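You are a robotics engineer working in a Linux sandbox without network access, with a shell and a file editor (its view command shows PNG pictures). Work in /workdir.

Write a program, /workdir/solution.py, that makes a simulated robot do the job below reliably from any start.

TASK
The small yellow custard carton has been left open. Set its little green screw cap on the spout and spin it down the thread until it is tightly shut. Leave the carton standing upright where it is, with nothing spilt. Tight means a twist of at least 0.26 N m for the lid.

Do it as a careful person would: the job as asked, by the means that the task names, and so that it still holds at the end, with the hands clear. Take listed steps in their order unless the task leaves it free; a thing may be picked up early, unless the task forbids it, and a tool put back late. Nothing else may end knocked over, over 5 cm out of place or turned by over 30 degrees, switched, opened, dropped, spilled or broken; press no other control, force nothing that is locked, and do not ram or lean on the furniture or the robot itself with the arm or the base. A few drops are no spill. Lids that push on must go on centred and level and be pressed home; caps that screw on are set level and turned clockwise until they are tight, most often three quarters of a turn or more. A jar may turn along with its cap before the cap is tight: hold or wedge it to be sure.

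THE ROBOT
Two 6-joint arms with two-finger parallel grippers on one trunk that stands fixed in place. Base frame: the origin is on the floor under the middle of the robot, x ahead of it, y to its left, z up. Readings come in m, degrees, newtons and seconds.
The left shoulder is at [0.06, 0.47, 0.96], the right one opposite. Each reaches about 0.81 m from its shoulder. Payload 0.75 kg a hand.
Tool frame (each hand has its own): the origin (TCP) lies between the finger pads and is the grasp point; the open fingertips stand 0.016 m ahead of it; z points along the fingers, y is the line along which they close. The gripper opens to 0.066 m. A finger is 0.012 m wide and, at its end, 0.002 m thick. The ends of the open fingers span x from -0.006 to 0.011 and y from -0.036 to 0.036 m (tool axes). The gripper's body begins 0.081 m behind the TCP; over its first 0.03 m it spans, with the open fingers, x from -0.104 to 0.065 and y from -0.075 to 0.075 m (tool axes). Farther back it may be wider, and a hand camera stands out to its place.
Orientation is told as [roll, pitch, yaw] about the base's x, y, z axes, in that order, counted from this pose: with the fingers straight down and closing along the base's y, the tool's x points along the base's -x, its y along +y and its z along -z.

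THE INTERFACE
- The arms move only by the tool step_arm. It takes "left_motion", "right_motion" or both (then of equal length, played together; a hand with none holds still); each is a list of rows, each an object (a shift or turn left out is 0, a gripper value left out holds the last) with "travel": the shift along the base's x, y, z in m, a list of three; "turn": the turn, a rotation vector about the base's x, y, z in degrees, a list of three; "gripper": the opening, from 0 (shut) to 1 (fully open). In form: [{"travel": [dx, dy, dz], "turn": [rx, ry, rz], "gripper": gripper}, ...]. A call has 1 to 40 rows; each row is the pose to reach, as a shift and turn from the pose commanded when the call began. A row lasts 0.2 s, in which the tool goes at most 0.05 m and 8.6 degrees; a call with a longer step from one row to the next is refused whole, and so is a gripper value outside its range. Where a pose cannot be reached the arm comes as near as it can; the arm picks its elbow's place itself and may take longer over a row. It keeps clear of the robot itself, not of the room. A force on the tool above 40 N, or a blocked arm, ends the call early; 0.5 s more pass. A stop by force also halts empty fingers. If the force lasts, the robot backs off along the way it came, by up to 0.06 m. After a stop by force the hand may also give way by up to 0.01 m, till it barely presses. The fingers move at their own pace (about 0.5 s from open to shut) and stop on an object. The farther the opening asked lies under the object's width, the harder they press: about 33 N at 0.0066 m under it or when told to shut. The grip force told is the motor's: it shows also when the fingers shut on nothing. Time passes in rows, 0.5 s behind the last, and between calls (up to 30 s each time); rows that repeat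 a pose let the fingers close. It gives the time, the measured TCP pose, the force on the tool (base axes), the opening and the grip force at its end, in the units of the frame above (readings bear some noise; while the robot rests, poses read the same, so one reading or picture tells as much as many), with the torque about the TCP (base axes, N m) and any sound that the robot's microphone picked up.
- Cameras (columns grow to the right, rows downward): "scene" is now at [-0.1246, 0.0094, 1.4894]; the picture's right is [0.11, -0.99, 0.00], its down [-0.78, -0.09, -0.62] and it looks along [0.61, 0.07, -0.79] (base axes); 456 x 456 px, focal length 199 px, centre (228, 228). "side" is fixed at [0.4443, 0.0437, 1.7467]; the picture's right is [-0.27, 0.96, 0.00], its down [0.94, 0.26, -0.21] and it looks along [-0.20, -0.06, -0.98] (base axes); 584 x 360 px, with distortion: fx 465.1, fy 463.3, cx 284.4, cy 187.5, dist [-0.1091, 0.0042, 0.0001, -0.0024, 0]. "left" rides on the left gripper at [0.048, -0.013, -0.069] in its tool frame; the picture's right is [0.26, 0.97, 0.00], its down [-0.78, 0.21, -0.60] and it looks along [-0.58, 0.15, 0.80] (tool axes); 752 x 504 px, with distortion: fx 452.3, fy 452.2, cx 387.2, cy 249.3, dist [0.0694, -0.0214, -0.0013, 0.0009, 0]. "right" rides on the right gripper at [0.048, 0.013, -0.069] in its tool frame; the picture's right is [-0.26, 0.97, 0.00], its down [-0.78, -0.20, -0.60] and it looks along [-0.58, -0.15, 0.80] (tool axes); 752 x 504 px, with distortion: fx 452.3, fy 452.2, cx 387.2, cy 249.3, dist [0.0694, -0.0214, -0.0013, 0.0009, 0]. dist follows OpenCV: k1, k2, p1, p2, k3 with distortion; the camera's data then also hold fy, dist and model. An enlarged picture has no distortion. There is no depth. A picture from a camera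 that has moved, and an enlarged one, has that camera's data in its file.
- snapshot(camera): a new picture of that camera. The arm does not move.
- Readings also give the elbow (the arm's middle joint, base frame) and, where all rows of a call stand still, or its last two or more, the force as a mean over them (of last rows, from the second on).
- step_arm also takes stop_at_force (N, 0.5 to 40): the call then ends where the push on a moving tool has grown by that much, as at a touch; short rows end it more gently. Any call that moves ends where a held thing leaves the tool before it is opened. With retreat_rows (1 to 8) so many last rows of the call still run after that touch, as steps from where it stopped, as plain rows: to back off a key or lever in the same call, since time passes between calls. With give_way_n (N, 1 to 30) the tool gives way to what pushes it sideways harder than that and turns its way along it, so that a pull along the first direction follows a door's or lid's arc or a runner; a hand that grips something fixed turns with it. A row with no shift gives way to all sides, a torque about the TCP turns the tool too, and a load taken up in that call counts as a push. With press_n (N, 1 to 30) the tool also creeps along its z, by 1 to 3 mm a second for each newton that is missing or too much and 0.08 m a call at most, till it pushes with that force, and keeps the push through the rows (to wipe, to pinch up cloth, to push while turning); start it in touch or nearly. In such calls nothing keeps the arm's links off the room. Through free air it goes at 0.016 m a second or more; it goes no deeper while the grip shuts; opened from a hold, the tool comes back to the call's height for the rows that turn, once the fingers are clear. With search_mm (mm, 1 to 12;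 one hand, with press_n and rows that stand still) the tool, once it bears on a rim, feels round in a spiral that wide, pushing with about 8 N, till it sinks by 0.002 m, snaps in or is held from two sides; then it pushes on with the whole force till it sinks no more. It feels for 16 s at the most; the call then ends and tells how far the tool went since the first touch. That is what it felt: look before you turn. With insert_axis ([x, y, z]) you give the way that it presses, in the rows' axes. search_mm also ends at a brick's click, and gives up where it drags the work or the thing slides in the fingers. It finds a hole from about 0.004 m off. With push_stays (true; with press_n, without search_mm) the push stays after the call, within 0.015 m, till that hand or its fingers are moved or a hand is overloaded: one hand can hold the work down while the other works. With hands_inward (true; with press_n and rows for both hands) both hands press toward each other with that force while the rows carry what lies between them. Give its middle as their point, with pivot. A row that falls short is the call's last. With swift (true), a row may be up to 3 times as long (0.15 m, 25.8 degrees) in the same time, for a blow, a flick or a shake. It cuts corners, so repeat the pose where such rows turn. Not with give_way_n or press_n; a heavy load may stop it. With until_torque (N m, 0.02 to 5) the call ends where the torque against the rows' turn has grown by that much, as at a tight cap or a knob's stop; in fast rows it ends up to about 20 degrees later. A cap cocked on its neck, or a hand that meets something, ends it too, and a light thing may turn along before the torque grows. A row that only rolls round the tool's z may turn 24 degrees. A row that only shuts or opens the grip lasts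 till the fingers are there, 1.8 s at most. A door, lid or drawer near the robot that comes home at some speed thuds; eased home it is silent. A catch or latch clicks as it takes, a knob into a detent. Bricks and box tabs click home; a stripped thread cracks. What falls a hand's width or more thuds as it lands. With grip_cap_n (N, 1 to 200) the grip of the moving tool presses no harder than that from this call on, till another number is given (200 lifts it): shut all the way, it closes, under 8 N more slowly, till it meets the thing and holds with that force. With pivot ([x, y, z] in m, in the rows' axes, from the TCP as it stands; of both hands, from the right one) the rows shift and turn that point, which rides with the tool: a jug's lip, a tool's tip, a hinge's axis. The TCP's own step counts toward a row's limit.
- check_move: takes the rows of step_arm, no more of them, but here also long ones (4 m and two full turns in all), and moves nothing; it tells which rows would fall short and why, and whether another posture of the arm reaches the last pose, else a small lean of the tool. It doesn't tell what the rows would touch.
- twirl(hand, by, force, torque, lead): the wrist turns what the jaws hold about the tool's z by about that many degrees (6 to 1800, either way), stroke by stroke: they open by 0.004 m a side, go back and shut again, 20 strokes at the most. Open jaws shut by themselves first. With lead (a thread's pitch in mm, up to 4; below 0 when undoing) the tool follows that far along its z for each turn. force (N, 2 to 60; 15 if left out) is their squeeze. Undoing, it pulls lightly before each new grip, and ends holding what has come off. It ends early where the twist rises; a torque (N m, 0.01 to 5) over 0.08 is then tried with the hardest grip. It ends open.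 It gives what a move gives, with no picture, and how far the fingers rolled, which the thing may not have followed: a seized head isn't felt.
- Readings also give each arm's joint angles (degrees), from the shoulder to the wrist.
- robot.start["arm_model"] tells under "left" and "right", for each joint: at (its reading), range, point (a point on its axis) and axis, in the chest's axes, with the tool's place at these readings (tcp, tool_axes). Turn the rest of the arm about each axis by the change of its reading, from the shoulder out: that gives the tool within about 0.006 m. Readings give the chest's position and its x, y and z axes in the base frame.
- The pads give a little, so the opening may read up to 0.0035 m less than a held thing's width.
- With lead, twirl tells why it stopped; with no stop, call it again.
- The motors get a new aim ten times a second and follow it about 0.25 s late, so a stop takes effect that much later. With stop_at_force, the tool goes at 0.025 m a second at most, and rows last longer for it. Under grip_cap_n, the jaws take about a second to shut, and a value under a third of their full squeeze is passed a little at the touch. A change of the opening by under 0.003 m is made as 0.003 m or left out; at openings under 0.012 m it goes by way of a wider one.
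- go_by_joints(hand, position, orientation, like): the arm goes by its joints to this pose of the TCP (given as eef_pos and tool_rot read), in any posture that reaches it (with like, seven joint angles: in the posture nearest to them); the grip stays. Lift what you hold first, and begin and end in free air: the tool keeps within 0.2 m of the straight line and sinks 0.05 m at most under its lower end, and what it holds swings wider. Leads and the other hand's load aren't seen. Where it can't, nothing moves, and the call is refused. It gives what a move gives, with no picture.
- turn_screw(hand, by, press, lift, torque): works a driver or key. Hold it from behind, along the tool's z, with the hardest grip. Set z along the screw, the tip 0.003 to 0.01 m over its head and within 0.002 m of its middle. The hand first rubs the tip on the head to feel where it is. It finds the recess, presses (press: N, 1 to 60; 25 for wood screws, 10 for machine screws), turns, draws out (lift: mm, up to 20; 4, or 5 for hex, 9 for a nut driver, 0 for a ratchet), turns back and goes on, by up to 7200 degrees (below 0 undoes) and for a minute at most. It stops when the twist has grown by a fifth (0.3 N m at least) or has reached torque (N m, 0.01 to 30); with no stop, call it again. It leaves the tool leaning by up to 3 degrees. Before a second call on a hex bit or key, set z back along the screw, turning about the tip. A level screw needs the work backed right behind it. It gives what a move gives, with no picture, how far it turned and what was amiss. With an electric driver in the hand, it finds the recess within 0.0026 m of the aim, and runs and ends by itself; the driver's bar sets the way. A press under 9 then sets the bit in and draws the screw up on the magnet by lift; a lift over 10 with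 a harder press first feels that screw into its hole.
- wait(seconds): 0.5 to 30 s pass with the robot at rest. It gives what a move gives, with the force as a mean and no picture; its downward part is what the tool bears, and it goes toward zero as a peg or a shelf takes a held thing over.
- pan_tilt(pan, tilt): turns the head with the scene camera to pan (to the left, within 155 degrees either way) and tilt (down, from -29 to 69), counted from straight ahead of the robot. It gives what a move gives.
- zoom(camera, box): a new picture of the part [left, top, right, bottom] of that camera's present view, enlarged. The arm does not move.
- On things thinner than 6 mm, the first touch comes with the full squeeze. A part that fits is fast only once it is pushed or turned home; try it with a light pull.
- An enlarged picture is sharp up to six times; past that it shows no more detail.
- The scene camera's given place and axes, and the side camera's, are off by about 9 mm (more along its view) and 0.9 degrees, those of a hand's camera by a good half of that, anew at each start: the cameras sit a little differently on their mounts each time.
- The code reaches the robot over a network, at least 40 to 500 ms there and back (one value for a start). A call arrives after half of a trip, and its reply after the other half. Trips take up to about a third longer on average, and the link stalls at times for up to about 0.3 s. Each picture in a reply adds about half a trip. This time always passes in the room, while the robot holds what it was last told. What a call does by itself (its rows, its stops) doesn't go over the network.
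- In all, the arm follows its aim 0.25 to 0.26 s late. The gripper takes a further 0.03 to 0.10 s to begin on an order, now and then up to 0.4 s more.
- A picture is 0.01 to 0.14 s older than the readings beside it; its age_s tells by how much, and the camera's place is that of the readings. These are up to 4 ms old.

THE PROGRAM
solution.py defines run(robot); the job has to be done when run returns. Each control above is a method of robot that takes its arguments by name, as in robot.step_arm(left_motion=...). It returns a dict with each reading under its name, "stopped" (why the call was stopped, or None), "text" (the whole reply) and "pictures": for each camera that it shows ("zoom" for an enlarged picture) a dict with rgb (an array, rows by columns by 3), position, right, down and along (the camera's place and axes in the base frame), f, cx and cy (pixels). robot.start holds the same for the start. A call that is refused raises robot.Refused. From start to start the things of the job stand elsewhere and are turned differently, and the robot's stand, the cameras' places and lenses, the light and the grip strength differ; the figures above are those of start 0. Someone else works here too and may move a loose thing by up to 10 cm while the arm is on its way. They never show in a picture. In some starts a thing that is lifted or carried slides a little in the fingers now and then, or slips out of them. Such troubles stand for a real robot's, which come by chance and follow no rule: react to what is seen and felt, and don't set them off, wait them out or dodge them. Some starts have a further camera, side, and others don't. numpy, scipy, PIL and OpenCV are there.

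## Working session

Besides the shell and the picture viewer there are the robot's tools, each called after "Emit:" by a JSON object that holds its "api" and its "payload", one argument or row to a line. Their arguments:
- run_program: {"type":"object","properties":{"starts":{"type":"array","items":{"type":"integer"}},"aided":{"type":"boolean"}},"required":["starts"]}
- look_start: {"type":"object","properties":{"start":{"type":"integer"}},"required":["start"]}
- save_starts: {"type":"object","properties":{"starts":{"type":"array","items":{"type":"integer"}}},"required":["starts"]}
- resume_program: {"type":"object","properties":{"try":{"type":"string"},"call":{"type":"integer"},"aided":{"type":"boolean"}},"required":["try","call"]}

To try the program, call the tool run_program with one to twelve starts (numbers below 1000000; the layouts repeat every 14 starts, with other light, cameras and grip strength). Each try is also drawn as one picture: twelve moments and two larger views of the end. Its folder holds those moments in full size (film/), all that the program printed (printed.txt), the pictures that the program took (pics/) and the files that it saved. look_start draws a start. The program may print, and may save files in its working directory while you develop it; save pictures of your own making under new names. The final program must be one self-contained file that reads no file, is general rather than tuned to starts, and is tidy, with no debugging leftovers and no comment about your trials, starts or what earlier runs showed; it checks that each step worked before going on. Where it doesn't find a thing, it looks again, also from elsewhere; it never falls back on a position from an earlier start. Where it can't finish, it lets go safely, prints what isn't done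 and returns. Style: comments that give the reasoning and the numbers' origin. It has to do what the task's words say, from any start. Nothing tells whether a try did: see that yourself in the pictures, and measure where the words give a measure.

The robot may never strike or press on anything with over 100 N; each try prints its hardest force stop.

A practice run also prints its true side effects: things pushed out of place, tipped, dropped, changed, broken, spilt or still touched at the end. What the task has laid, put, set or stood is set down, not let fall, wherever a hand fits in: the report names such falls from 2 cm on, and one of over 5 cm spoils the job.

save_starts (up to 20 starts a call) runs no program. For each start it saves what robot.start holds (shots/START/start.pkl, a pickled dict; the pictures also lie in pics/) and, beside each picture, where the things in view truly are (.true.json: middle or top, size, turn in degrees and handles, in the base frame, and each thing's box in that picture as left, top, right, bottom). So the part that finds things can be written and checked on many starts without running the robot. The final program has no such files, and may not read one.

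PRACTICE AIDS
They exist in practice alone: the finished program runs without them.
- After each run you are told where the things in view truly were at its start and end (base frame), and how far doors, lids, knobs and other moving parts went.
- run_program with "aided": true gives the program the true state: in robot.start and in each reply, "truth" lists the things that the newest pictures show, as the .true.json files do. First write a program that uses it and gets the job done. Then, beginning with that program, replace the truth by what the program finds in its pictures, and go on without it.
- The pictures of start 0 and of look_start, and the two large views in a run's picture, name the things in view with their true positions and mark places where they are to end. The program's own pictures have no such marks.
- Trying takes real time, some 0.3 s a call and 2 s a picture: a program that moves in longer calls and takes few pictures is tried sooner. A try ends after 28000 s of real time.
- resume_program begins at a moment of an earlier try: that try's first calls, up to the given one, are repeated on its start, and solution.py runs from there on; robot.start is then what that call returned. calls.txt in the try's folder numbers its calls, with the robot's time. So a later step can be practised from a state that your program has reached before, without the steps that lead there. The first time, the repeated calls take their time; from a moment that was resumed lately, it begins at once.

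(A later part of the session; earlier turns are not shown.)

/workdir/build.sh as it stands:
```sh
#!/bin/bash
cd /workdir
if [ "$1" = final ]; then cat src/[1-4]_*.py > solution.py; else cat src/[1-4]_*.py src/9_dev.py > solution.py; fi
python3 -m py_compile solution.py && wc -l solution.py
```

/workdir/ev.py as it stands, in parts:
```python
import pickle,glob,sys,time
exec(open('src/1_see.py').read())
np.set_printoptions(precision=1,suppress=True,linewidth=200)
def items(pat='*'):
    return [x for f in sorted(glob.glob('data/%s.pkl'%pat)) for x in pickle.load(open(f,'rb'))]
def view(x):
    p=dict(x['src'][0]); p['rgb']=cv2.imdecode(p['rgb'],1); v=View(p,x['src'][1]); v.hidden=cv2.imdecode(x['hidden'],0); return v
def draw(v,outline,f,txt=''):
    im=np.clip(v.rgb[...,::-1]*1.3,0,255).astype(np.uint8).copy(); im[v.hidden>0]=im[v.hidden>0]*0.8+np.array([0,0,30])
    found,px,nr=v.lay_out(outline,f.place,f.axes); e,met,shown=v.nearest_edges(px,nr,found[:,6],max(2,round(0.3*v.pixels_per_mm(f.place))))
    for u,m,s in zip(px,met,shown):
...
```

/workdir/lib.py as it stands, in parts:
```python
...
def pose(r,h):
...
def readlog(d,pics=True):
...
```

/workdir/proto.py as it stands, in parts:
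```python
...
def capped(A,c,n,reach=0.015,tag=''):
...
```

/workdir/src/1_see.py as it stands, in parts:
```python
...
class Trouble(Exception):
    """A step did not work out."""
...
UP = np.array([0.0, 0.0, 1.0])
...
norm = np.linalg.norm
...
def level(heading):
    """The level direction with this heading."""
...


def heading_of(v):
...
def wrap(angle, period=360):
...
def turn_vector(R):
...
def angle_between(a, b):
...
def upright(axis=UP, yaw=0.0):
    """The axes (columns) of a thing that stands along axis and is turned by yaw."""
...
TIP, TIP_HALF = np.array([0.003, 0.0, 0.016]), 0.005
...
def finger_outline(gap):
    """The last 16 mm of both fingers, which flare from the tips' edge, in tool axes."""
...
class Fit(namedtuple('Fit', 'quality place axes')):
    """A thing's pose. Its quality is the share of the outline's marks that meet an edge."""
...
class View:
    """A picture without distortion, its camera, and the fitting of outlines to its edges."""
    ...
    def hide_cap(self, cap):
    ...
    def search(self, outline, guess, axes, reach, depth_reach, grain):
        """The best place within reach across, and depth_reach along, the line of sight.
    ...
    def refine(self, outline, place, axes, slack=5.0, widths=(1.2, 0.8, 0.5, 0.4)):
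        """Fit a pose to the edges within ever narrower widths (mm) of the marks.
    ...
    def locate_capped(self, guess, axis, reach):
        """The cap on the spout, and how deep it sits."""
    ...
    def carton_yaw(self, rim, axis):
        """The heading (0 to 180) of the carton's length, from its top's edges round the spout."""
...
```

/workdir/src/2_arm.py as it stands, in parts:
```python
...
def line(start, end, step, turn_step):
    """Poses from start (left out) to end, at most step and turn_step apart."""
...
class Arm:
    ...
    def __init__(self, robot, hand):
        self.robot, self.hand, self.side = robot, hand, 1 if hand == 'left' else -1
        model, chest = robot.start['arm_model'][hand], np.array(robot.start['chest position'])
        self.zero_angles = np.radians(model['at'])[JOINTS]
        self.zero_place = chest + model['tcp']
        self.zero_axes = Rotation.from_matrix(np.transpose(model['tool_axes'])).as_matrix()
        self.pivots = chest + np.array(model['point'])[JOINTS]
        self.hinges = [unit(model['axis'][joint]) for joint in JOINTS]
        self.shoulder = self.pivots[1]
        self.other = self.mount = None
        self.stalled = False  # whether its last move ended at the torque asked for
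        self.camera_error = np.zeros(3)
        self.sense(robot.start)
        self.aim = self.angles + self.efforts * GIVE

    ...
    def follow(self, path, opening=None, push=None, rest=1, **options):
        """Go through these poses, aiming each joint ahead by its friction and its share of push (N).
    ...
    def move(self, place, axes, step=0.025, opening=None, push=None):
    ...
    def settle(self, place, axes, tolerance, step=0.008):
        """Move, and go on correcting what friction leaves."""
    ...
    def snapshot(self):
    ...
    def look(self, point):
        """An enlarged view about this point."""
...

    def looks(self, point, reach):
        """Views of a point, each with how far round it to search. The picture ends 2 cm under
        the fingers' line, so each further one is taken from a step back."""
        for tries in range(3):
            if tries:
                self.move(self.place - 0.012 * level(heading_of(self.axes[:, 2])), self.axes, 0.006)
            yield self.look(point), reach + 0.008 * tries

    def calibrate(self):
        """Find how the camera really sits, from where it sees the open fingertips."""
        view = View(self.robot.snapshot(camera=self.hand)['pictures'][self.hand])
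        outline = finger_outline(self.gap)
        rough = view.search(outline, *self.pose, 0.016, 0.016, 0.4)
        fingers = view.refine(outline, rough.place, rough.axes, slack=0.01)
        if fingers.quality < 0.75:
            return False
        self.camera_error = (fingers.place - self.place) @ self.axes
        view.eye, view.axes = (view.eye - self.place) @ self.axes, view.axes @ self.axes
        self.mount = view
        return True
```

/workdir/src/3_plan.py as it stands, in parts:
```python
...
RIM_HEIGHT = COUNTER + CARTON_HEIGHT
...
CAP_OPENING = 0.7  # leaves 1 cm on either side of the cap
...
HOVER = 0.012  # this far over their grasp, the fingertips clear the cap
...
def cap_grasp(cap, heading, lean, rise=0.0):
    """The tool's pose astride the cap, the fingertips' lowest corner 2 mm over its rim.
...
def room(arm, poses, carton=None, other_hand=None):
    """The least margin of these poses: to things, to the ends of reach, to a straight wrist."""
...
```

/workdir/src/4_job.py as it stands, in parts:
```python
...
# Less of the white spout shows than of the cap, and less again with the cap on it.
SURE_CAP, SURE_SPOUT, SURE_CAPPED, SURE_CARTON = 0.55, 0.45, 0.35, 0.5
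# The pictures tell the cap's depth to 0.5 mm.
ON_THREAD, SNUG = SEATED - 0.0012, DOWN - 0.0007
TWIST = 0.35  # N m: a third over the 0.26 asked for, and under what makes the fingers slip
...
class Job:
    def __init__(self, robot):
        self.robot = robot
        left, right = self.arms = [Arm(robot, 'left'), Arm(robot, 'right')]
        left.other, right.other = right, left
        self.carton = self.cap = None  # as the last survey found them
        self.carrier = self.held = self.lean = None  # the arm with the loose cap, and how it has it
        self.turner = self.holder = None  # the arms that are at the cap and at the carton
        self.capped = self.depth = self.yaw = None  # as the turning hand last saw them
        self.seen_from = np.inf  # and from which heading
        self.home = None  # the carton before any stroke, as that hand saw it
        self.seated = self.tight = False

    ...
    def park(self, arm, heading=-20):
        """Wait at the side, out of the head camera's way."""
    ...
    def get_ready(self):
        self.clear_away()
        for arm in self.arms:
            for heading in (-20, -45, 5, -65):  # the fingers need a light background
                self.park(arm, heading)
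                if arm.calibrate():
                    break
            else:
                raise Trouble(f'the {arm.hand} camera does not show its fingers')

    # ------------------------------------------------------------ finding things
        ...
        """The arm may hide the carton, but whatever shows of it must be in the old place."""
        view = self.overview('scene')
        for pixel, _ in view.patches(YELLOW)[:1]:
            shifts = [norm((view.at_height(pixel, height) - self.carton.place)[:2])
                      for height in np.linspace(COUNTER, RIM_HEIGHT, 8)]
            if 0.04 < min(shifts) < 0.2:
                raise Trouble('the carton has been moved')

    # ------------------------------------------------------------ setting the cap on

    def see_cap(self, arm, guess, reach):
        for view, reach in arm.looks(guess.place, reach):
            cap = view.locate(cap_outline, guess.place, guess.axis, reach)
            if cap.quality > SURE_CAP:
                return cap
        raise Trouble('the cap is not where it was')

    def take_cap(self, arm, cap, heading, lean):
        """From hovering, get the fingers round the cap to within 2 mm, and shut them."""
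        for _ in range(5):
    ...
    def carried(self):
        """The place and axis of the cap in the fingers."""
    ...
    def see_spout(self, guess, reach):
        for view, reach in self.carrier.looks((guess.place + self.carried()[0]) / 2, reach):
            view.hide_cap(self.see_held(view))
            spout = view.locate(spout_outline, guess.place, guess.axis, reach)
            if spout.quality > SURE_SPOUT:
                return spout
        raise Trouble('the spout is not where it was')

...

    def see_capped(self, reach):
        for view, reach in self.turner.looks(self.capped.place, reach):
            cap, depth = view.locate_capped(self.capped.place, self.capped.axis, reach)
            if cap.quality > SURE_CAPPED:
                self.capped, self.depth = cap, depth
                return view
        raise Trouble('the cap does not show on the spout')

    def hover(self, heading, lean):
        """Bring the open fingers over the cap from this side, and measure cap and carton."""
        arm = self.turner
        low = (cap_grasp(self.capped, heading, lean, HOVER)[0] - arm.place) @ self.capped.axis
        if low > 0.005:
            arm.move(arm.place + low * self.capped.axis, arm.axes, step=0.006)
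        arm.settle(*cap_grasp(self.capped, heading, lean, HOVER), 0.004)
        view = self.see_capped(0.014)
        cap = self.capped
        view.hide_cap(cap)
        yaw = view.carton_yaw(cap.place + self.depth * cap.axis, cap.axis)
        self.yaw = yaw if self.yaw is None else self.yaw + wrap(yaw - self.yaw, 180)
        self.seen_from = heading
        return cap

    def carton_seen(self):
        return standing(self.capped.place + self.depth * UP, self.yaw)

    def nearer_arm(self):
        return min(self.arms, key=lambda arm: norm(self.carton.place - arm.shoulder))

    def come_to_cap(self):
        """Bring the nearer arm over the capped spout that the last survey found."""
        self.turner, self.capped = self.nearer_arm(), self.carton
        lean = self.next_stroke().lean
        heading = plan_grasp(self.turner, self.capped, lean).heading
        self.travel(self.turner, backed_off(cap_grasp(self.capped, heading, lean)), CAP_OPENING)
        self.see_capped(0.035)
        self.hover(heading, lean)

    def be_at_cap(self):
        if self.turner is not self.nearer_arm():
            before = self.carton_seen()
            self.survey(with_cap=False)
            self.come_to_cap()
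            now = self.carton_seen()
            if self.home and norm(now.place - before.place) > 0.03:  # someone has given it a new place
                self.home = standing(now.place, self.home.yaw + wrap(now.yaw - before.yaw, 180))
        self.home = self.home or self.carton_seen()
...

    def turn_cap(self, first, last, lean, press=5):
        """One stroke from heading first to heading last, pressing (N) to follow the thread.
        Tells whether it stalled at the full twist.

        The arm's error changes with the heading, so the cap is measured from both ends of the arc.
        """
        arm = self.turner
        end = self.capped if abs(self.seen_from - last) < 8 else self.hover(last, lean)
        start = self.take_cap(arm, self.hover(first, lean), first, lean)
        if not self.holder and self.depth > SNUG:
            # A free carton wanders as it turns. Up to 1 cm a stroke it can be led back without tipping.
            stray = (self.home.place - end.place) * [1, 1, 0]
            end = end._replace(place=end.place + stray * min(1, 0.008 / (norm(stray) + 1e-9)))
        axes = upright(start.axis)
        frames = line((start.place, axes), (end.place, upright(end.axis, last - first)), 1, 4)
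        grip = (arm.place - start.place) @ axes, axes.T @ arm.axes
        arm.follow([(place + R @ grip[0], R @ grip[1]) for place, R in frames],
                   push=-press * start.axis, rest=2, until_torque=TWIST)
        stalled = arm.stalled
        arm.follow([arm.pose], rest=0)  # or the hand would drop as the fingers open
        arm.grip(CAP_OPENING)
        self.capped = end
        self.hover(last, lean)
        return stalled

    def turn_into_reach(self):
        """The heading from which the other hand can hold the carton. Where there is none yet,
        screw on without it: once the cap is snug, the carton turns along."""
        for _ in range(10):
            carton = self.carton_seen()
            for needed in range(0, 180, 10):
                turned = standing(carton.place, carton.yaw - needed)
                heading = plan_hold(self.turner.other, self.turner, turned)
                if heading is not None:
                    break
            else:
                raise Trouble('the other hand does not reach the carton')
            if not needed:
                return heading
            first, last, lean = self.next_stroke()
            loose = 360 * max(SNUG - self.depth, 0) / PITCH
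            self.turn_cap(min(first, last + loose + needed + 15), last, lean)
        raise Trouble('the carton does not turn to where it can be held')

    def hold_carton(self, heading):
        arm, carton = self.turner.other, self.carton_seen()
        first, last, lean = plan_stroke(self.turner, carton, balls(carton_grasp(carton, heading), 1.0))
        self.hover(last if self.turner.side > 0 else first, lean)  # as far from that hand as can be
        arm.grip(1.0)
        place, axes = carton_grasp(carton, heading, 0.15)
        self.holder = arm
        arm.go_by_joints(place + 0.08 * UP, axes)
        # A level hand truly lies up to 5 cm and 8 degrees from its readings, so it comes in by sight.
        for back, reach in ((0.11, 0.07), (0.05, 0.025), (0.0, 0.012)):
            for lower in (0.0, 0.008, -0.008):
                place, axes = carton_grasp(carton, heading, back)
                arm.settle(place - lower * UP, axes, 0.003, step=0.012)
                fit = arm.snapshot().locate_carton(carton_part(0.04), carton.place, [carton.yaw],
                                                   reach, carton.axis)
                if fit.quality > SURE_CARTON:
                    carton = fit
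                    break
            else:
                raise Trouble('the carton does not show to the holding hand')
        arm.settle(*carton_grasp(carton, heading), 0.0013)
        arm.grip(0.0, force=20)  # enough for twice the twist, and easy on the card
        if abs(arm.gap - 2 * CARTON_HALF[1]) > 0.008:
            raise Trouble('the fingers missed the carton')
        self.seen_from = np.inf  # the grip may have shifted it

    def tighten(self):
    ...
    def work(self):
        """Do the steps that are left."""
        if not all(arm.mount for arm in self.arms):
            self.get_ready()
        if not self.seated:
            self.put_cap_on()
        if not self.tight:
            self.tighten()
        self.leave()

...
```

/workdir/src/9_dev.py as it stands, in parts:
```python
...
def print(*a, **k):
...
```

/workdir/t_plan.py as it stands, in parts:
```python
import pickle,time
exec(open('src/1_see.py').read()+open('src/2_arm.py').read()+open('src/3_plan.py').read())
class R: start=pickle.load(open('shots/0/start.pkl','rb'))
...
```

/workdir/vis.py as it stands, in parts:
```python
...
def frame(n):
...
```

```bash
cd /workdir; ls runs | tail -20; cut -c1-170 runs/023_start9/trace.txt | sed -n 1,140p
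```

```text
012_start7
013_start7
014_start1
014_start10
014_start13
015_start2
016_start2
017_start2
018_start2
019_start2
020_start1
020_start10
020_start8
020_start9
021_start10
022_start8
023_start1
023_start13
023_start8
023_start9
1   L move [ 295.9  421.5 1125.8] [-20  26   0] err [-4.1  1.5  5.8]
2   R move [ 296.5 -423.5 1129.5] [20 26  1] err [-3.5 -3.5  9.5]
4   L move [ 300.8  419.8 1120.5] [-44  25  -1] err [ 0.8 -0.2  0.5]
6 == survey
7   L move [ 298.8  420.9 1121.3] [-20  26   0] err [-1.2  0.9  1.3]
9     locate_carton q0.77 [ 538.9  112.7 1024.2] [-1.   0.4] yaw 97  lid [410  50 895] y90 t0 cus [544 113 956] y-82 t0
9 == pick left Grasp(room=0.03, heading=np.float64(-70.11687372943305), lean=45)
10   L move [ 397.    89.8 1071. ] [-69  44  -1] err [ 1.2 -0.2 -7. ]
12   L move [395.3  90.1 946.4] [-70  45   0] err [-0.5  0.1  2.1]
13     cap_outline q0.93 [399.4  43.4 878.8] [-0.7 -2.6]   lid [410  50 895] y90 t0 cus [544 113 956] y-82 t0
14   L settle [393.2  59.  909. ] [-72  43   3] err [-0.   0.8 -1.4]
15     cap_outline q0.93 [400.4  41.7 881.9] [-0.9 -2.4]   lid [410  50 895] y90 t0 cus [544 113 956] y-82 t0
17   L settle [398.3  44.8 901. ] [-71  43   2] err [-0.1 -1.  -0. ]
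18     cap_outline q0.86 [400.9  41.6 882.2] [-0.8 -2.1]   lid [410  50 895] y90 t0 cus [544 113 956] y-82 t0
19   L grip [398.2  44.  901.3] [-71  43   2] gap 26.2 eff [-0.4  0.   0.2  0.1  0.4] 0.08 lid [409  49 897] y90 t1 cus [544 113 956] y-82 t0
20   L move [398.8  42.9 920.6] [-72  44   3] err [ 0.6 -1.1  4.3]
21     cap_outline q0.98 [400.6  40.6 903.3] [-2.2 -2.6]   lid [409  48 916] y89 t1 cus [544 113 956] y-82 t0
21 == seat_cap
22   L move [385.7  74.1 959.8] [-73  44   3] err [-0.4 -0.9  3. ]
23   L move [ 385.8   73.8 1077.1] [-73  44   3] err [ 0.1 -0.3 -0.9]
24   L move [ 501.9  108.7 1073.7] [ 3 45  0] err [ 0.1 -2.6 -4.3]
26   L move [ 501.1  110.6 1075.8] [ 4 46 -2] err [-0.7 -0.7  0.4]
27     cap_outline q0.96 [ 505.2  111.3 1057.9] [-0.5  0.1]   lid [ 501  114 1058] y158 t4 cus [544 113 956] y-82 t0
27     spout_outline q0.80 [ 551.4  112.8 1030. ] [-2.9 -3. ]   lid [ 501  114 1058] y158 t4 cus [544 113 956] y-82 t0
28   L move [ 545.5  111.4 1060.2] [ 2 48  2] err [-0.2  1.  -3.5]
29     cap_outline q0.96 [ 549.8  112.4 1042.6] [-2.4 -2.7]   lid [ 546  116 1042] y159 t1 cus [544 113 956] y-82 t0
29     spout_outline q0.72 [ 548.7  110.5 1028. ] [-2.7 -3. ]   lid [ 546  116 1042] y159 t1 cus [544 113 956] y-82 t0
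31   L settle [ 543.8  109.4 1053.6] [ 1 48  3] err [-0.1  0.4  1. ]
32     cap_outline q0.87 [ 548.6  109.8 1035.6] [-3.1 -3.1]   lid [ 545  114 1035] y158 t0 cus [544 113 956] y-82 t0
32     spout_outline q0.75 [ 548.6  110.  1028.4] [-2.9 -3. ]   lid [ 545  114 1035] y158 t0 cus [544 113 956] y-82 t0
34   L settle [ 543.3  109.4 1049.6] [ 1 48  3] err [-0.3 -0.1  0.2]
35   L move [ 543.9  108.4 1042.2] [ 1 48  3] err [-0.1 -1.5  0.3]
36     locate_capped q0.64 [ 549.2  109.9 1024.4] [-3.2 -3.3]  depth 4.6 lid [ 545  114 1024] y159 t0 cus [544 114 957] y-82 t0
37   L grip [ 543.6  108.9 1041.4] [ 2 48  3] gap 46.2 eff [ 0.3 -0.7 -2.2 -0.1  0.4] -0.07 lid [ 544  113 1024] y159 t0 cus [544 113 956] y-82 t0
38   L move [ 542.7  107.4 1056.4] [ 2 48  2] err [-0.2 -0.8  1.5]
39   L settle [ 531.2  105.9 1054.7] [ 0 48  4] err [ 1.2 -0.3  0.6]
40     locate_capped q0.64 [ 549.5  111.  1024.9] [-3.6 -3.2]  depth 4.6 lid [ 544  113 1024] y159 t0 cus [544 113 956] y-82 t0
40     yaw 99
40 >>> The cap sits 4.6 mm deep on the spout.
40 == turn_cap 14.0 -56.0 55
41   L settle [ 532.2  129.7 1054.2] [-61  54   5] err [-1.8 -0.  -0.6]
42     locate_capped q0.11 [ 542.2   97.4 1014.4] [-1.7 -2.8]  depth 0.0 lid [ 544  113 1024] y159 t0 cus [544 113 956] y-82 t0
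43   L move [ 527.2  139.4 1057.1] [-61  54   6] err [ 2.  -0.   2.9]
44     locate_capped q0.33 [ 537.7  103.5 1005.7] [-0.5 -3.4]  depth 4.4 lid [ 544  113 1024] y159 t0 cus [544 113 956] y-82 t0
45   L move [ 518.5  148.9 1056.8] [-61  54   5] err [-1.7 -0.2 -0.3]
46     locate_capped q0.51 [ 537.3  102.7 1005.1] [-0.4 -3.3]  depth 4.5 lid [ 544  113 1024] y159 t0 cus [544 113 956] y-82 t0
46     yaw 96
47   L settle [ 514.4   95.3 1032.8] [ 6 56  9] err [ 1.1  0.2 -1.5]
48     locate_capped q0.14 [ 526.9   87.1 1001.9] [ 0.6 -2. ]  depth 4.5 lid [ 544  113 1024] y159 t0 cus [544 113 956] y-82 t0
49   L move [ 503.8   91.1 1034. ] [ 6 56 10] err [ 0.9 -0.6  1.2]
50     locate_capped q0.12 [ 507.5  108.8 1008.6] [10.  -0.4]  depth 2.9 lid [ 544  113 1024] y159 t0 cus [544 113 956] y-82 t0
51   L move [ 492.2   87.2 1035.1] [ 6 56  9] err [-0.1 -0.3  1.1]
52     locate_capped q0.24 [ 560.6  114.6 1034.2] [-0.1 -7. ]  depth 1.0 lid [ 544  113 1024] y159 t0 cus [544 113 956] y-82 t0
52 >>> Trouble: the cap does not show on the spout.
52 == survey
53   L move [ 452.3   75.2 1064.7] [ 6 56  9] err [0.1 0.3 2.2]
54   L move [ 295.9  421.  1131.6] [-19  26  -1] err [-4.1  1.  11.6]
56     locate_carton q0.70 [ 528.7  111.3 1032.2] [-1.9 -0.3] yaw 98  lid [ 544  113 1024] y159 t0 cus [544 113 956] y-82 t0
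57   L move [ 512.1  147.9 1068.9] [-46  54   0] err [ 3.6 -0.3 -9.1]
59   L move [ 507.7  149.4 1076.6] [-47  56   1] err [-0.8  1.2  7.2]
60     locate_capped q0.01 [ 532.4   97.9 1024.4] [1.9 2.8]  depth 4.6 lid [ 544  113 1024] y159 t0 cus [544 113 956] y-82 t0
61   L move [ 497.1  157.9 1081.1] [-48  56   1] err [-2.3 -0.2  4.5]
62     locate_capped q0.03 [ 540.2  103.4 1006. ] [-0.4 -3. ]  depth 7.6 lid [ 544  113 1024] y159 t0 cus [544 113 956] y-82 t0
63   L move [ 489.2  167.3 1087.1] [-46  57   0] err [0.4 0.8 6. ]
64     locate_capped q0.01 [ 535.7  116.3 1024.2] [-0.  -0.1]  depth 4.6 lid [ 544  113 1024] y159 t0 cus [544 113 956] y-82 t0
64 >>> Trouble: the cap does not show on the spout.
64 == survey
65   L move [ 297.2  423.5 1131.6] [-20  27   0] err [-2.8  3.5 11.6]
67     locate_carton q0.71 [ 528.   111.2 1032.7] [-1.9 -0.4] yaw 98  lid [ 544  113 1024] y159 t0 cus [544 113 956] y-82 t0
68   L move [ 511.4  144.2 1068.1] [-46  54   0] err [ 2.9 -4.  -9.9]
70   L move [ 507.4  146.1 1076.7] [-47  56   0] err [-1.1 -2.1  7.3]
71     locate_capped q0.03 [ 536.7  111.5 1024.9] [-3.  -0.7]  depth 4.6 lid [ 544  113 1024] y159 t0 cus [544 113 956] y-82 t0
72   L move [ 499.   156.8 1082. ] [-47  57   0] err [-0.1  2.   5.3]
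73     locate_capped q0.08 [ 557.9   44.9 1008.4] [0.3 0.6]  depth 7.4 lid [ 544  113 1024] y159 t0 cus [544 113 956] y-82 t0
74   L move [ 489.8  166.5 1087.3] [-47  57   1] err [-0.9  1.   5.3]
75     locate_capped q0.01 [ 534.2  117.4 1026.8] [ 0.7 -0. ]  depth 4.6 lid [ 544  113 1024] y159 t0 cus [544 113 956] y-82 t0
75 >>> Trouble: the cap does not show on the spout.
75 == survey
76   L move [ 296.4  420.  1132.6] [-20  27   0] err [-3.6  0.  12.6]
78     locate_carton q0.70 [ 527.7  111.3 1032.9] [-2.  -0.2] yaw 98  lid [ 544  113 1024] y159 t0 cus [544 113 956] y-82 t0
79   L move [ 513.6  149.4 1066.7] [-46  54  -1] err [  5.    1.1 -11.3]
81   L move [ 508.   147.5 1078. ] [-47  56   0] err [-0.6 -0.8  8.6]
82     locate_capped q0.00 [ 538.7  105.3 1007.1] [-1.7 -3.3]  depth -0.0 lid [ 544  113 1024] y159 t0 cus [544 113 956] y-82 t0
83   L move [ 498.3  154.3 1081.4] [-47  56   0] err [-1.4 -1.9  3.4]
84     locate_capped q0.03 [ 540.2  103.6 1005.9] [-0.9 -3.1]  depth 7.5 lid [ 544  113 1024] y159 t0 cus [544 113 956] y-82 t0
85   L move [ 488.7  164.8 1083.5] [-46  56   0] err [-1.4  1.8  2.1]
86     locate_capped q0.03 [ 539.3  104.  1005.4] [-1.3 -2.7]  depth 7.5 lid [ 544  113 1024] y159 t0 cus [544 113 956] y-82 t0
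86 >>> Trouble: the cap does not show on the spout.
86 == survey
87   L move [ 296.   421.9 1132.3] [-21  26   1] err [-4.   1.9 12.3]
89     locate_carton q0.70 [ 528.1  111.3 1032.6] [-1.9 -0.3] yaw 98  lid [ 544  113 1024] y159 t0 cus [544 113 956] y-82 t0
90   L move [ 511.7  149.5 1067.5] [-46  54  -1] err [  3.2   1.3 -10.5]
92   L move [ 508.4  147.2 1075.2] [-47  56   0] err [-0.1 -1.   5.8]
93     locate_capped q0.03 [ 552.5  100.7 1014.9] [0.3 0.5]  depth 6.0 lid [ 544  113 1024] y159 t0 cus [544 113 956] y-82 t0
94   L move [ 498.2  155.  1078.3] [-47  56   0] err [-2.  -1.   3.1]
95     locate_capped q0.03 [ 539.4  103.7 1006. ] [-0.6 -3.1]  depth 4.5 lid [ 544  113 1024] y159 t0 cus [544 113 956] y-82 t0
96   L move [ 491.2  164.1 1081.9] [-48  57   0] err [1.2 0.3 3.6]
97     locate_capped q0.03 [ 539.7  102.7 1005.3] [-0.6 -2.9]  depth 7.5 lid [ 544  113 1024] y159 t0 cus [544 113 956] y-82 t0
97 >>> Trouble: the cap does not show on the spout.
97 == survey
98   L move [ 298.1  421.2 1129.6] [-20  26   1] err [-1.9  1.2  9.6]
100     locate_carton q0.71 [ 527.1  111.2 1033.4] [-2.  -0.2] yaw 98  lid [ 544  113 1024] y159 t0 cus [544 113 956] y-82 t0
101   L move [ 510.7  149.6 1066.4] [-46  54  -1] err [  2.1   1.3 -11.6]
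103   L move [ 507.9  146.4 1078.6] [-47  56   0] err [-0.7 -1.9  9.2]
104     locate_capped q0.00 [ 538.6  107.9 1019.8] [-0.6 -2.2]  depth 6.7 lid [ 544  113 1024] y159 t0 cus [544 113 956] y-82 t0
105   L move [ 498.6  153.6 1083.8] [-47  56   0] err [-1.1 -1.5  5.2]
106     locate_capped q0.10 [ 557.4   44.  1010.5] [ 1.  -0.6]  depth 7.4 lid [ 544  113 1024] y159 t0 cus [544 113 956] y-82 t0
107   L move [ 488.5  162.8 1085.1] [-47  56   0] err [-1.9  0.4  1.3]
108     locate_capped q0.00 [ 540.4  103.2 1005.1] [-0.6 -3.1]  depth 7.5 lid [ 544  113 1024] y159 t0 cus [544 113 956] y-82 t0
108 >>> Trouble: the cap does not show on the spout.
108 == put_back
108 == survey
109   L move [ 297.   421.4 1132.5] [-20  27   1] err [-3.   1.4 12.5]
111     locate_carton q0.71 [ 528.2  111.2 1032.5] [-1.9 -0.3] yaw 98  lid [ 544  113 1024] y159 t0 cus [544 113 956] y-82 t0
112   L move [ 511.9  148.4 1067.6] [-46  54   0] err [  3.4   0.2 -10.4]
114   L move [ 507.6  147.2 1075.1] [-47  56   0] err [-0.9 -1.   5.7]
115     locate_capped q0.03 [ 540.1  104.  1006.5] [-0.6 -3.3]  depth 7.6 lid [ 544  113 1024] y159 t0 cus [544 113 956] y-82 t0
116   L move [ 497.9  155.  1078.6] [-48  56   0] err [-1.5 -0.9  3.5]
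117     locate_capped q0.03 [ 539.2  104.  1006.1] [-1.1 -2.9]  depth 7.5 lid [ 544  113 1024] y159 t0 cus [544 113 956] y-82 t0
118   L move [ 489.3  163.7 1083.3] [-48  56   1] err [-0.4 -0.1  4.7]
119     locate_capped q0.11 [ 556.3   94.6 1013. ] [-1.6 -1.7]  depth 6.7 lid [ 544  113 1024] y159 t0 cus [544 113 956] y-82 t0
119 >>> Trouble: the cap does not show on the spout.
120   L move [ 296.1  423.1 1131.4] [-20  27   0] err [-3.9  3.1 11.4]
120 >>> Not done: things may not stand as they stood.
120 >>> Not done: the cap is not known to be tight.
```

```bash
cd /workdir; cat t_cal.py; cat replay.py; ls shots | tr '\n' ' '; ls runs | tr '\n' ' '
```

```text
exec(open('ev.py').read())
import lib,sheet
ims=[]
for run in sys.argv[1:]:
    L=lib.readlog('runs/'+run); last=None; out=[]
    for i,(n,k,r) in enumerate(L[:22]):
        if n=='zoom': break
        if 'left_eef_pos' in r: last=r
        if n=='snapshot' and k['camera'] in('left','right'):
            h=k['camera']; v=View(r['pictures'][h]); o=finger_outline(last[h+'_finger_gap']); p,R=lib.pose(last,h)
            rough=v.search(o,p,R,0.016,0.016,0.4); f=v.refine(o,rough.place,rough.axes,slack=0.01)
            out.append('%d%s %.2f %s'%(i,h[0],f.quality,((f.place-p)@R*1e3)))
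            if f.quality<0.75:
                im=v.rgb[...,::-1].astype(np.uint8).copy(); found,px,nr=v.lay_out(o,f.place,f.axes); e,met,shown=v.nearest_edges(px,nr,found[:,6],2)
                for u,m in zip(px,met): cv2.circle(im,tuple(np.round(u).astype(int).tolist()),2,(255,255,0) if m else (0,0,255),-1)
                ims.append(im[60:330,80:680])
    print(run,*out,sep=' | ')
if ims: sheet.sheet(ims[:6],'v/a.png',2,600)
import lib,sys,numpy as np
def load(run):
    src=open(run+'/solution.py').read().split('# ---- development wrapper')[0]
    g={}; exec(src,g); return g
class Fake:
    class Refused(Exception): pass
    def __init__(s,run):
        s.L=lib.readlog(run); s.start=s.L[0][2]; s.i=0
    def __getattr__(s,name):
        def f(**k):
            s.i+=1; n,kk,r=s.L[s.i]; assert n==name,(n,name,s.i); return r
        return f
0 1 10 11 12 13 14 15 16 17 18 19 2 3 4 5 6 7 8 9 002_start0 003_start0 003_start4 004_start3 005_start3 006_start3 007_start3 008_start3 009_start7 010_start7 011_start7 012_start7 013_start7 014_start1 014_start10 014_start13 015_start2 016_start2 017_start2 018_start2 019_start2 020_start1 020_start10 020_start8 020_start9 021_start10 022_start8 023_start1 023_start13 023_start8 023_start9 
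```

```bash
cd /workdir; cat ev.py | head -30; cat > t_cal2.py <<'E'
exec(open('ev.py').read())
import lib,sheet,pickle,glob
def one(pic,p,R,gap):
    v=View(pic); o=finger_outline(gap)
    rough=v.search(o,p,R,0.016,0.016,0.4); s=''
    for slack in (0.01,0.5,1.0):
        f=v.refine(o,rough.place,rough.axes,slack=slack)
        s+=' | %.2f %s %s'%(f.quality,((f.place+f.axes@TIP-p-R@TIP)@R*1e3),turn_vector(R.T@f.axes))
    return s
for run in sys.argv[1:]:
    L=lib.readlog('runs/'+run); last=None
    for i,(n,k,r) in enumerate(L[:22]):
        if n=='zoom': break
        if 'left_eef_pos' in r: last=r
        if n=='snapshot' and k['camera'] in('left','right'):
            h=k['camera']; p,R=lib.pose(last,h)
            print(run,i,h[0],one(r['pictures'][h],p,R,last[h+'_finger_gap']))
E
python3 t_cal2.py 023_start1 023_start8 023_start9 023_start13 021_start10 019_start2
```

```text
import pickle,glob,sys,time
exec(open('src/1_see.py').read())
np.set_printoptions(precision=1,suppress=True,linewidth=200)
def items(pat='*'):
    return [x for f in sorted(glob.glob('data/%s.pkl'%pat)) for x in pickle.load(open(f,'rb'))]
def view(x):
    p=dict(x['src'][0]); p['rgb']=cv2.imdecode(p['rgb'],1); v=View(p,x['src'][1]); v.hidden=cv2.imdecode(x['hidden'],0); return v
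def draw(v,outline,f,txt=''):
    im=np.clip(v.rgb[...,::-1]*1.3,0,255).astype(np.uint8).copy(); im[v.hidden>0]=im[v.hidden>0]*0.8+np.array([0,0,30])
    found,px,nr=v.lay_out(outline,f.place,f.axes); e,met,shown=v.nearest_edges(px,nr,found[:,6],max(2,round(0.3*v.pixels_per_mm(f.place))))
    for u,m,s in zip(px,met,shown):
        if s: cv2.circle(im,tuple(np.round(u).astype(int).tolist()),1,(255,255,0) if m else (0,0,255),-1)
    c=v.project(f.place+0.003*UP); r=int(22*v.pixels_per_mm(f.place)); im=cv2.getRectSubPix(im,(2*r,2*r),tuple(c.tolist())); im=cv2.resize(im,(450,450))
    cv2.putText(im,txt,(5,20),0,0.55,(255,255,255),2); return im
023_start1 3 l  | 0.65 [-0.4 -0.3  6.5] [ 0. -0. -0.] | 0.98 [-0.5 -0.4  6.2] [ 0.3 -0.  -0.3] | 0.98 [-0.5 -0.4  6.2] [ 0.4 -0.  -0.3]
023_start1 5 l  | 0.53 [-2.3 -0.4  8.9] [0. 0. 0.] | 0.70 [-1.6 -0.2  8.4] [ 0.5  0.  -0.4] | 0.70 [-1.6 -0.2  8.4] [ 0.7  0.  -0.4]
023_start1 7 l  | 0.72 [-0.8  0.   6.2] [ 0.  0. -0.] | 0.92 [-0.5  0.   6.3] [ 0.2  0.2 -0.3] | 0.90 [-0.5  0.   6.3] [ 0.2  0.4 -0.3]
023_start1 9 l  | 0.68 [-1.2 -0.3  6.8] [ 0.  0. -0.] | 1.00 [-1.3 -0.3  6.5] [ 0.4  0.1 -0.2] | 1.00 [-1.3 -0.3  6.4] [ 0.4  0.2 -0.2]
023_start1 11 l  | 0.65 [-0.4  0.2  6.6] [ 0. -0. -0.] | 1.00 [-0.5  0.   6.2] [ 0.3  0.1 -0.4] | 1.00 [-0.5  0.   6.2] [ 0.3  0.1 -0.3]
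023_start1 13 l  | 0.55 [-2.6 -1.   9. ] [0. 0. 0.] | 0.70 [-2.  -0.9  8.8] [ 0.6  0.  -0.5] | 0.70 [-2.3 -1.   9.5] [ 0.8 -0.2 -0.5]
023_start1 15 l  | 0.55 [-0.8 -0.2  6.1] [ 0.  0. -0.] | 0.83 [-0.6 -0.2  6.5] [ 0.3  0.3 -0.3] | 0.83 [-0.6 -0.2  6.4] [ 0.3  0.4 -0.3]
023_start1 17 l  | 0.78 [-0.9  0.2  6.6] [ 0.  0. -0.] | 1.00 [-0.9  0.2  6.4] [ 0.3  0.2 -0.2] | 1.00 [-0.9  0.2  6.4] [ 0.4  0.3 -0.2]
023_start1 18 r  | 1.00 [ 5.9  0.8 -3.8] [-0. -0.  0.] | 1.00 [ 5.8  0.8 -3.8] [ 0.1 -0.1  0.1] | 1.00 [ 5.8  0.8 -3.8] [ 0.2 -0.1  0.1]
023_start8 3 l  | 0.93 [-2.8  3.7  1.1] [-0. -0.  0.] | 0.93 [-2.8  3.7  1.1] [-0.  -0.1  0. ] | 0.93 [-2.8  3.7  1.1] [-0.  -0.1 -0. ]
023_start8 4 r  | 0.78 [-7.9 -3.9 -3.6] [ 0.  0. -0.] | 0.97 [-7.8 -4.  -3.4] [ 0.1  0.  -0.3] | 0.97 [-7.8 -4.  -3.4] [ 0.1  0.  -0.3]
023_start9 3 l  | 0.72 [ 3.8 -2.  -0.6] [ 0. -0. -0.] | 0.95 [ 3.8 -2.1 -0.3] [ 0.1 -0.4 -0.2] | 0.93 [ 3.8 -2.1 -0.4] [ 0.1 -0.5 -0.2]
023_start9 5 l  | 0.98 [ 3.6 -2.3 -0.4] [ 0. -0. -0.] | 1.00 [ 3.5 -2.4 -0.4] [-0.  -0.3 -0.2] | 1.00 [ 3.5 -2.4 -0.4] [-0.1 -0.4 -0.2]
023_start9 6 r  | 0.82 [ 1.   1.5 -4.2] [ 0. -0. -0.] | 1.00 [ 1.2  1.4 -4.2] [-0.1 -0.1 -0.5] | 1.00 [ 1.2  1.4 -4.2] [-0.2 -0.2 -0.5]
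023_start13 3 l  | 0.83 [-2.1 -0.6  0.6] [-0. -0.  0.] | 0.98 [-2.  -0.5  0.6] [ 0.2 -0.1  0.4] | 0.98 [-2.  -0.5  0.6] [ 0.3 -0.1  0.4]
023_start13 4 r  | 0.82 [ 1.8 -3.3 -6.7] [-0. -0.  0.] | 1.00 [ 1.6 -3.2 -6.7] [ 0.1 -0.3  0.4] | 1.00 [ 1.6 -3.2 -6.7] [ 0.2 -0.3  0.4]
021_start10 3 l  | 0.72 [ 3.  -1.9  6.2] [-0. -0.  0.] | 0.68 [ 3.  -1.8  6.1] [ 0.  -0.   0.1] | 0.68 [ 3.  -1.8  6.1] [ 0.1 -0.1  0.1]
021_start10 5 l  | 0.90 [ 3.2 -1.7  6.1] [-0. -0.  0.] | 0.90 [ 3.2 -1.6  6.1] [ 0.1 -0.1  0.1] | 0.90 [ 3.2 -1.6  6.1] [ 0.1 -0.2  0.1]
021_start10 6 r  | 0.83 [-6.3 -1.5 12.5] [-0. -0.  0.] | 0.95 [-6.4 -1.5 12.4] [-0.2 -0.2  0.1] | 0.93 [-6.4 -1.5 12.3] [-0.4 -0.3  0.1]
019_start2 3 l  | 0.98 [-1.1 -0.3  7. ] [ 0.  0. -0.] | 0.98 [-1.  -0.3  7. ] [-0.1  0.3 -0.1] | 0.98 [-1.  -0.3  7. ] [-0.2  0.4 -0.2]
019_start2 4 r  | 1.00 [ 2.6 -4.6 -2.4] [-0.  0.  0.] | 1.00 [ 2.6 -4.5 -2.4] [ 0.1 -0.   0.1] | 1.00 [ 2.6 -4.5 -2.4] [ 0.1 -0.   0.2]
```

```bash
cd /workdir; python3 - <<'E'
import re
p='src/2_arm.py'; s=open(p).read()
old=s[s.index("    def looks(self, point, reach):"):]
new='''    def calibrate(self):
        """Find how the camera really sits, from where it sees the open fingertips.
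        Of several calls, the one with the best fit counts."""
        view = View(self.robot.snapshot(camera=self.hand)['pictures'][self.hand])
        outline = finger_outline(self.gap)
        rough = view.search(outline, *self.pose, 0.02, 0.02, 0.4)
        fingers = view.refine(outline, rough.place, rough.axes, slack=0.5)
        if fingers.quality > self.calibration:
            self.calibration, self.mount = fingers.quality, view
            self.camera_error = (fingers.place + fingers.axes @ TIP - self.place) @ self.axes - TIP
            view.eye, view.axes = (view.eye - self.place) @ self.axes, view.axes @ self.axes
'''
s=s.replace(old,new)
s=s.replace("self.camera_error = np.zeros(3)","self.camera_error, self.calibration = np.zeros(3), 0.0")
open(p,'w').write(s)

p='src/4_job.py'; s=open(p).read()
def rep(a,b):
    global s
    assert s.count(a)==1,(s.count(a),a); s=s.replace(a,b)
rep('''SURE_CAP, SURE_SPOUT, SURE_CAPPED, SURE_CARTON = 0.55, 0.45, 0.35, 0.5
''','''SURE_CAP, SURE_SPOUT, SURE_CAPPED, SURE_CARTON, SURE_FINGERS = 0.55, 0.45, 0.35, 0.5, 0.55
''')
rep('''        self.seen_from = np.inf  # and from which heading
''','')
rep('''            for heading in (-20, -45, 5, -65):  # the fingers need a light background
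                self.park(arm, heading)
                if arm.calibrate():
                    break
            else:
                raise Trouble(f'the {arm.hand} camera does not show its fingers')
''','''            for heading in (-20, -65, 5, -45):
                if arm.calibration < 0.8:  # against a dark background the fit is poorer
                    self.park(arm, heading)
                    arm.calibrate()
            if arm.calibration < SURE_FINGERS:
                raise Trouble(f'the {arm.hand} camera does not show its fingers')
''')
rep('''        if not all(arm.mount for arm in self.arms):''','''        if min(arm.calibration for arm in self.arms) < SURE_FINGERS:''')
rep('''    # ------------------------------------------------------------ setting the cap on

    def see_cap(self, arm, guess, reach):
        for view, reach in arm.looks(guess.place, reach):''','''    def looks(self, arm, point, reach):
        """A hand's views of a point, each with how far round it to search. Its picture ends
        2 cm under the fingers' line, so each further one is taken from a step back."""
        yield arm.look(point), reach
        place, axes = arm.pose
        for back in (0.015, 0.03):
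            pose = place - back * level(heading_of(axes[:, 2])), axes
            if point[2] > RIM_HEIGHT - 0.06 or room(arm, [pose], self.carton) > 0.005:
                arm.settle(*pose, 0.003)
            yield arm.look(point), reach + back / 2

    # ------------------------------------------------------------ setting the cap on

    def see_cap(self, arm, guess, reach):
        for view, reach in self.looks(arm, guess.place, reach):''')
rep('''self.carrier.looks((guess.place + self.carried()[0]) / 2, reach):''','''self.looks(self.carrier, (guess.place + self.carried()[0]) / 2, reach):''')
old=s[s.index("    def see_capped(self, reach):"):s.index("    def carton_seen(self):")]
rep(old,'''    def hover(self, heading, lean):
        """Bring the open fingers over the cap from this side, and measure cap and carton."""
        arm, guess = self.turner, self.capped
        low = (cap_grasp(guess, heading, lean, HOVER)[0] - arm.place) @ guess.axis
        if low > 0.005:
            arm.move(arm.place + low * guess.axis, arm.axes, step=0.006)
        for rise in (HOVER, HOVER, HOVER + 0.006, HOVER - 0.003):
            arm.settle(*cap_grasp(guess, heading, lean, rise), 0.004)
            view = arm.look(guess.place)
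            cap, depth = view.locate_capped(guess.place, guess.axis, 0.014)
            if cap.quality > SURE_CAPPED:
                view.hide_cap(cap)
                yaw = view.carton_yaw(cap.place + depth * cap.axis, cap.axis)
                self.yaw = yaw if self.yaw is None else self.yaw + wrap(yaw - self.yaw, 180)
                self.capped, self.depth = cap, depth
                return cap
            guess = self.see_cap(arm, guess, 0.02)  # the spout may be cut off by the picture's edge
        raise Trouble('the cap does not show on the spout')

    def bearing(self):
        """The turning hand's heading and lean."""
        fingers = self.turner.axes[:, 2] @ upright(self.capped.axis)
        return np.array([heading_of(fingers), angle_between(fingers, -UP)])

    def hover_round(self, heading, lean):
        """Hover round the cap to this side. Gives the cap as seen on the way, turned to each heading.

        The arm's error changes by up to 0.4 mm a degree, so it looks every 25 degrees or so.
        """
        start = self.bearing()
        count = max(1, int(np.ceil((np.abs([heading, lean] - start).max() - 5) / 22)))
        seen = [(self.capped.place, upright(self.capped.axis, start[0]))]
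        for bearing in np.linspace(start, [heading, lean], count + 1)[1:]:
            cap = self.hover(*bearing)
            seen.append((cap.place, upright(cap.axis, bearing[0])))
        return seen

''')
rep('''        self.see_capped(0.035)
        self.hover(heading, lean)
''','''        self.capped = self.see_cap(self.turner, self.capped, 0.035)
        self.hover(heading, lean)
''')
old=s[s.index("    def turn_cap("):s.index("    def turn_into_reach(")]
rep(old,'''    def turn_cap(self, first, last, lean, press=5):
        """One stroke from heading first to heading last, pressing (N) to follow the thread.
        Tells whether it stalled at the full twist."""
        arm = self.turner
        if np.abs(self.bearing() - [last, lean]).max() > 5:
            self.hover_round(last, lean)
        arc = self.hover_round(first, lean)[::-1]
        cap = self.take_cap(arm, self.capped, first, lean)
        arc[0] = cap.place, arc[0][1]
        if not self.holder and self.depth > SNUG:
            # A free carton wanders as it turns. Up to 1 cm a stroke it can be led back without tipping.
            stray = (self.home.place - arc[-1][0]) * [1, 1, 0]
            leads = np.linspace(0, min(1, 0.008 / (norm(stray) + 1e-9)), len(arc))
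            arc = [(place + lead * stray, axes) for (place, axes), lead in zip(arc, leads)]
        frames = [frame for ends in zip(arc, arc[1:]) for frame in line(*ends, 1, 4)]
        grip = (arm.place - cap.place) @ arc[0][1], arc[0][1].T @ arm.axes
        arm.follow([(place + R @ grip[0], R @ grip[1]) for place, R in frames],
                   push=-press * cap.axis, rest=2, until_torque=TWIST)
        stalled = arm.stalled
        arm.follow([arm.pose], rest=0)  # or the hand would drop as the fingers open
        arm.grip(CAP_OPENING)
        self.capped = Fit(1.0, *min(frames, key=lambda frame: angle_between(
            frame[1] @ grip[1][:, 2], arm.axes[:, 2])))
        self.hover(self.bearing()[0], lean)
        return stalled

''')
rep('''        self.hover(last if self.turner.side > 0 else first, lean)  # as far from that hand as can be
''','''        self.hover_round(last if self.turner.side > 0 else first, lean)  # as far off as can be
''')
rep('''        self.seen_from = np.inf  # the grip may have shifted it
''','''        self.hover(*self.bearing())  # the grip may have shifted it
''')
open(p,'w').write(s)
E
./build.sh; grep -n "seen_from\|see_capped\|\.looks" src/*.py
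```

```text
1370 solution.py
src/4_job.py:160:        for view, reach in self.looks(arm, guess.place, reach):
src/4_job.py:247:        for view, reach in self.looks(self.carrier, (guess.place + self.carried()[0]) / 2, reach):
```

Emit:
{"api": "run_program", "payload": {
  "starts": [9,14],
  "aided": true
}}

```text
start 9: the program ran to its end; ended at 524 s after 347 calls; force stops 0; side effects: none; picture: runs/024_start9/film.png
truly, at the start (base frame, m): custard carton middle [0.544, 0.113, 0.956], turned -82.0 degrees; lid middle [0.41, 0.05, 0.895], turned 90.0 degrees; mug middle [0.609, 0.163, 1.294], turned -122.0 degrees; mug middle [0.61, 0.332, 1.294], turned -129.0 degrees; apple middle [0.66, 0.2, 0.92], turned 90.0 degrees; soup bowl middle [0.664, -0.007, 1.281], turned -89.0 degrees; mug middle [0.613, 0.495, 1.294], turned -120.0 degrees; apple middle [0.66, 0.1, 0.92], turned 140.0 degrees; apple middle [0.66, -0.1, 0.92], turned -120.0 degrees; soup bowl middle [0.668, -0.208, 1.281], turned -90.0 degrees; apple middle [0.66, 0.0, 0.923], turned -170.0 degrees
truly, at the end (base frame, m): custard carton middle [0.541, 0.112, 0.956], turned -80.0 degrees; mug middle [0.61, 0.332, 1.294], turned -129.0 degrees; mug middle [0.613, 0.495, 1.294], turned -120.0 degrees; fruit bowl middle [0.55, 0.6, 0.932], turned 90.0 degrees; lid middle [0.541, 0.112, 1.021], turned -110.0 degrees; mug middle [0.609, 0.163, 1.294], turned -122.0 degrees
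truly, parts that move: dresser top drawer slides from 0 (shut) to 300 (open) mm: 0 at the start, 0 to 0 on the way, 0 at the end; dresser third drawer slides from 0 (shut) to 300 (open) mm: 0 at the start, 0 to 0 on the way, 0 at the end
The cap sits 4.6 mm deep on the spout.
Trouble: there is no room to turn the cap.
Trouble: there is no room to turn the cap.
Trouble: there is no room to turn the cap.
Trouble: there is no room to turn the cap.
The cap is 6.6 mm deep.
The cap is 7.3 mm deep.
The cap is 7.6 mm deep and stands a twist of 0.35 N m.
The cap is 7.6 mm deep and stands a twist of 0.35 N m.
The carton is tightly shut.

start 14: the program ran to its end; ended at 296 s after 216 calls; force stops 0; side effects: none; picture: runs/024_start14/film.png
truly, at the start (base frame, m): custard carton middle [0.43, 0.09, 0.956], turned -17.0 degrees; lid middle [0.41, -0.05, 0.895], turned 90.0 degrees; mug middle [0.609, 0.063, 1.294], turned -122.0 degrees; mug middle [0.61, 0.231, 1.294], turned -129.0 degrees; soup bowl middle [0.664, -0.107, 1.281], turned -89.0 degrees; apple middle [0.66, -0.1, 0.923], turned -170.0 degrees; apple middle [0.66, 0.1, 0.92], turned 90.0 degrees
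truly, at the end (base frame, m): custard carton middle [0.431, 0.095, 0.956], turned -16.0 degrees; fruit bowl middle [0.55, 0.5, 0.932], turned 90.0 degrees; mug middle [0.613, 0.395, 1.294], turned -120.0 degrees; lid middle [0.431, 0.095, 1.021], turned 164.0 degrees; mug middle [0.61, 0.231, 1.294], turned -129.0 degrees; soup bowl middle [0.668, -0.308, 1.281], turned -90.0 degrees; dresser top drawer middle [0.482, -0.292, 0.739], slid to 0.0 (shut 0.0, open 0.3)
truly, parts that move: dresser top drawer slides from 0 (shut) to 300 (open) mm: 0 at the start, 0 to 0 on the way, 0 at the end; dresser third drawer slides from 0 (shut) to 300 (open) mm: 0 at the start, 0 to 0 on the way, 0 at the end
The cap sits 5.4 mm deep on the spout.
The cap is 7.5 mm deep and stands a twist of 0.35 N m.
The cap is 7.6 mm deep and stands a twist of 0.35 N m.
The carton is tightly shut.
```

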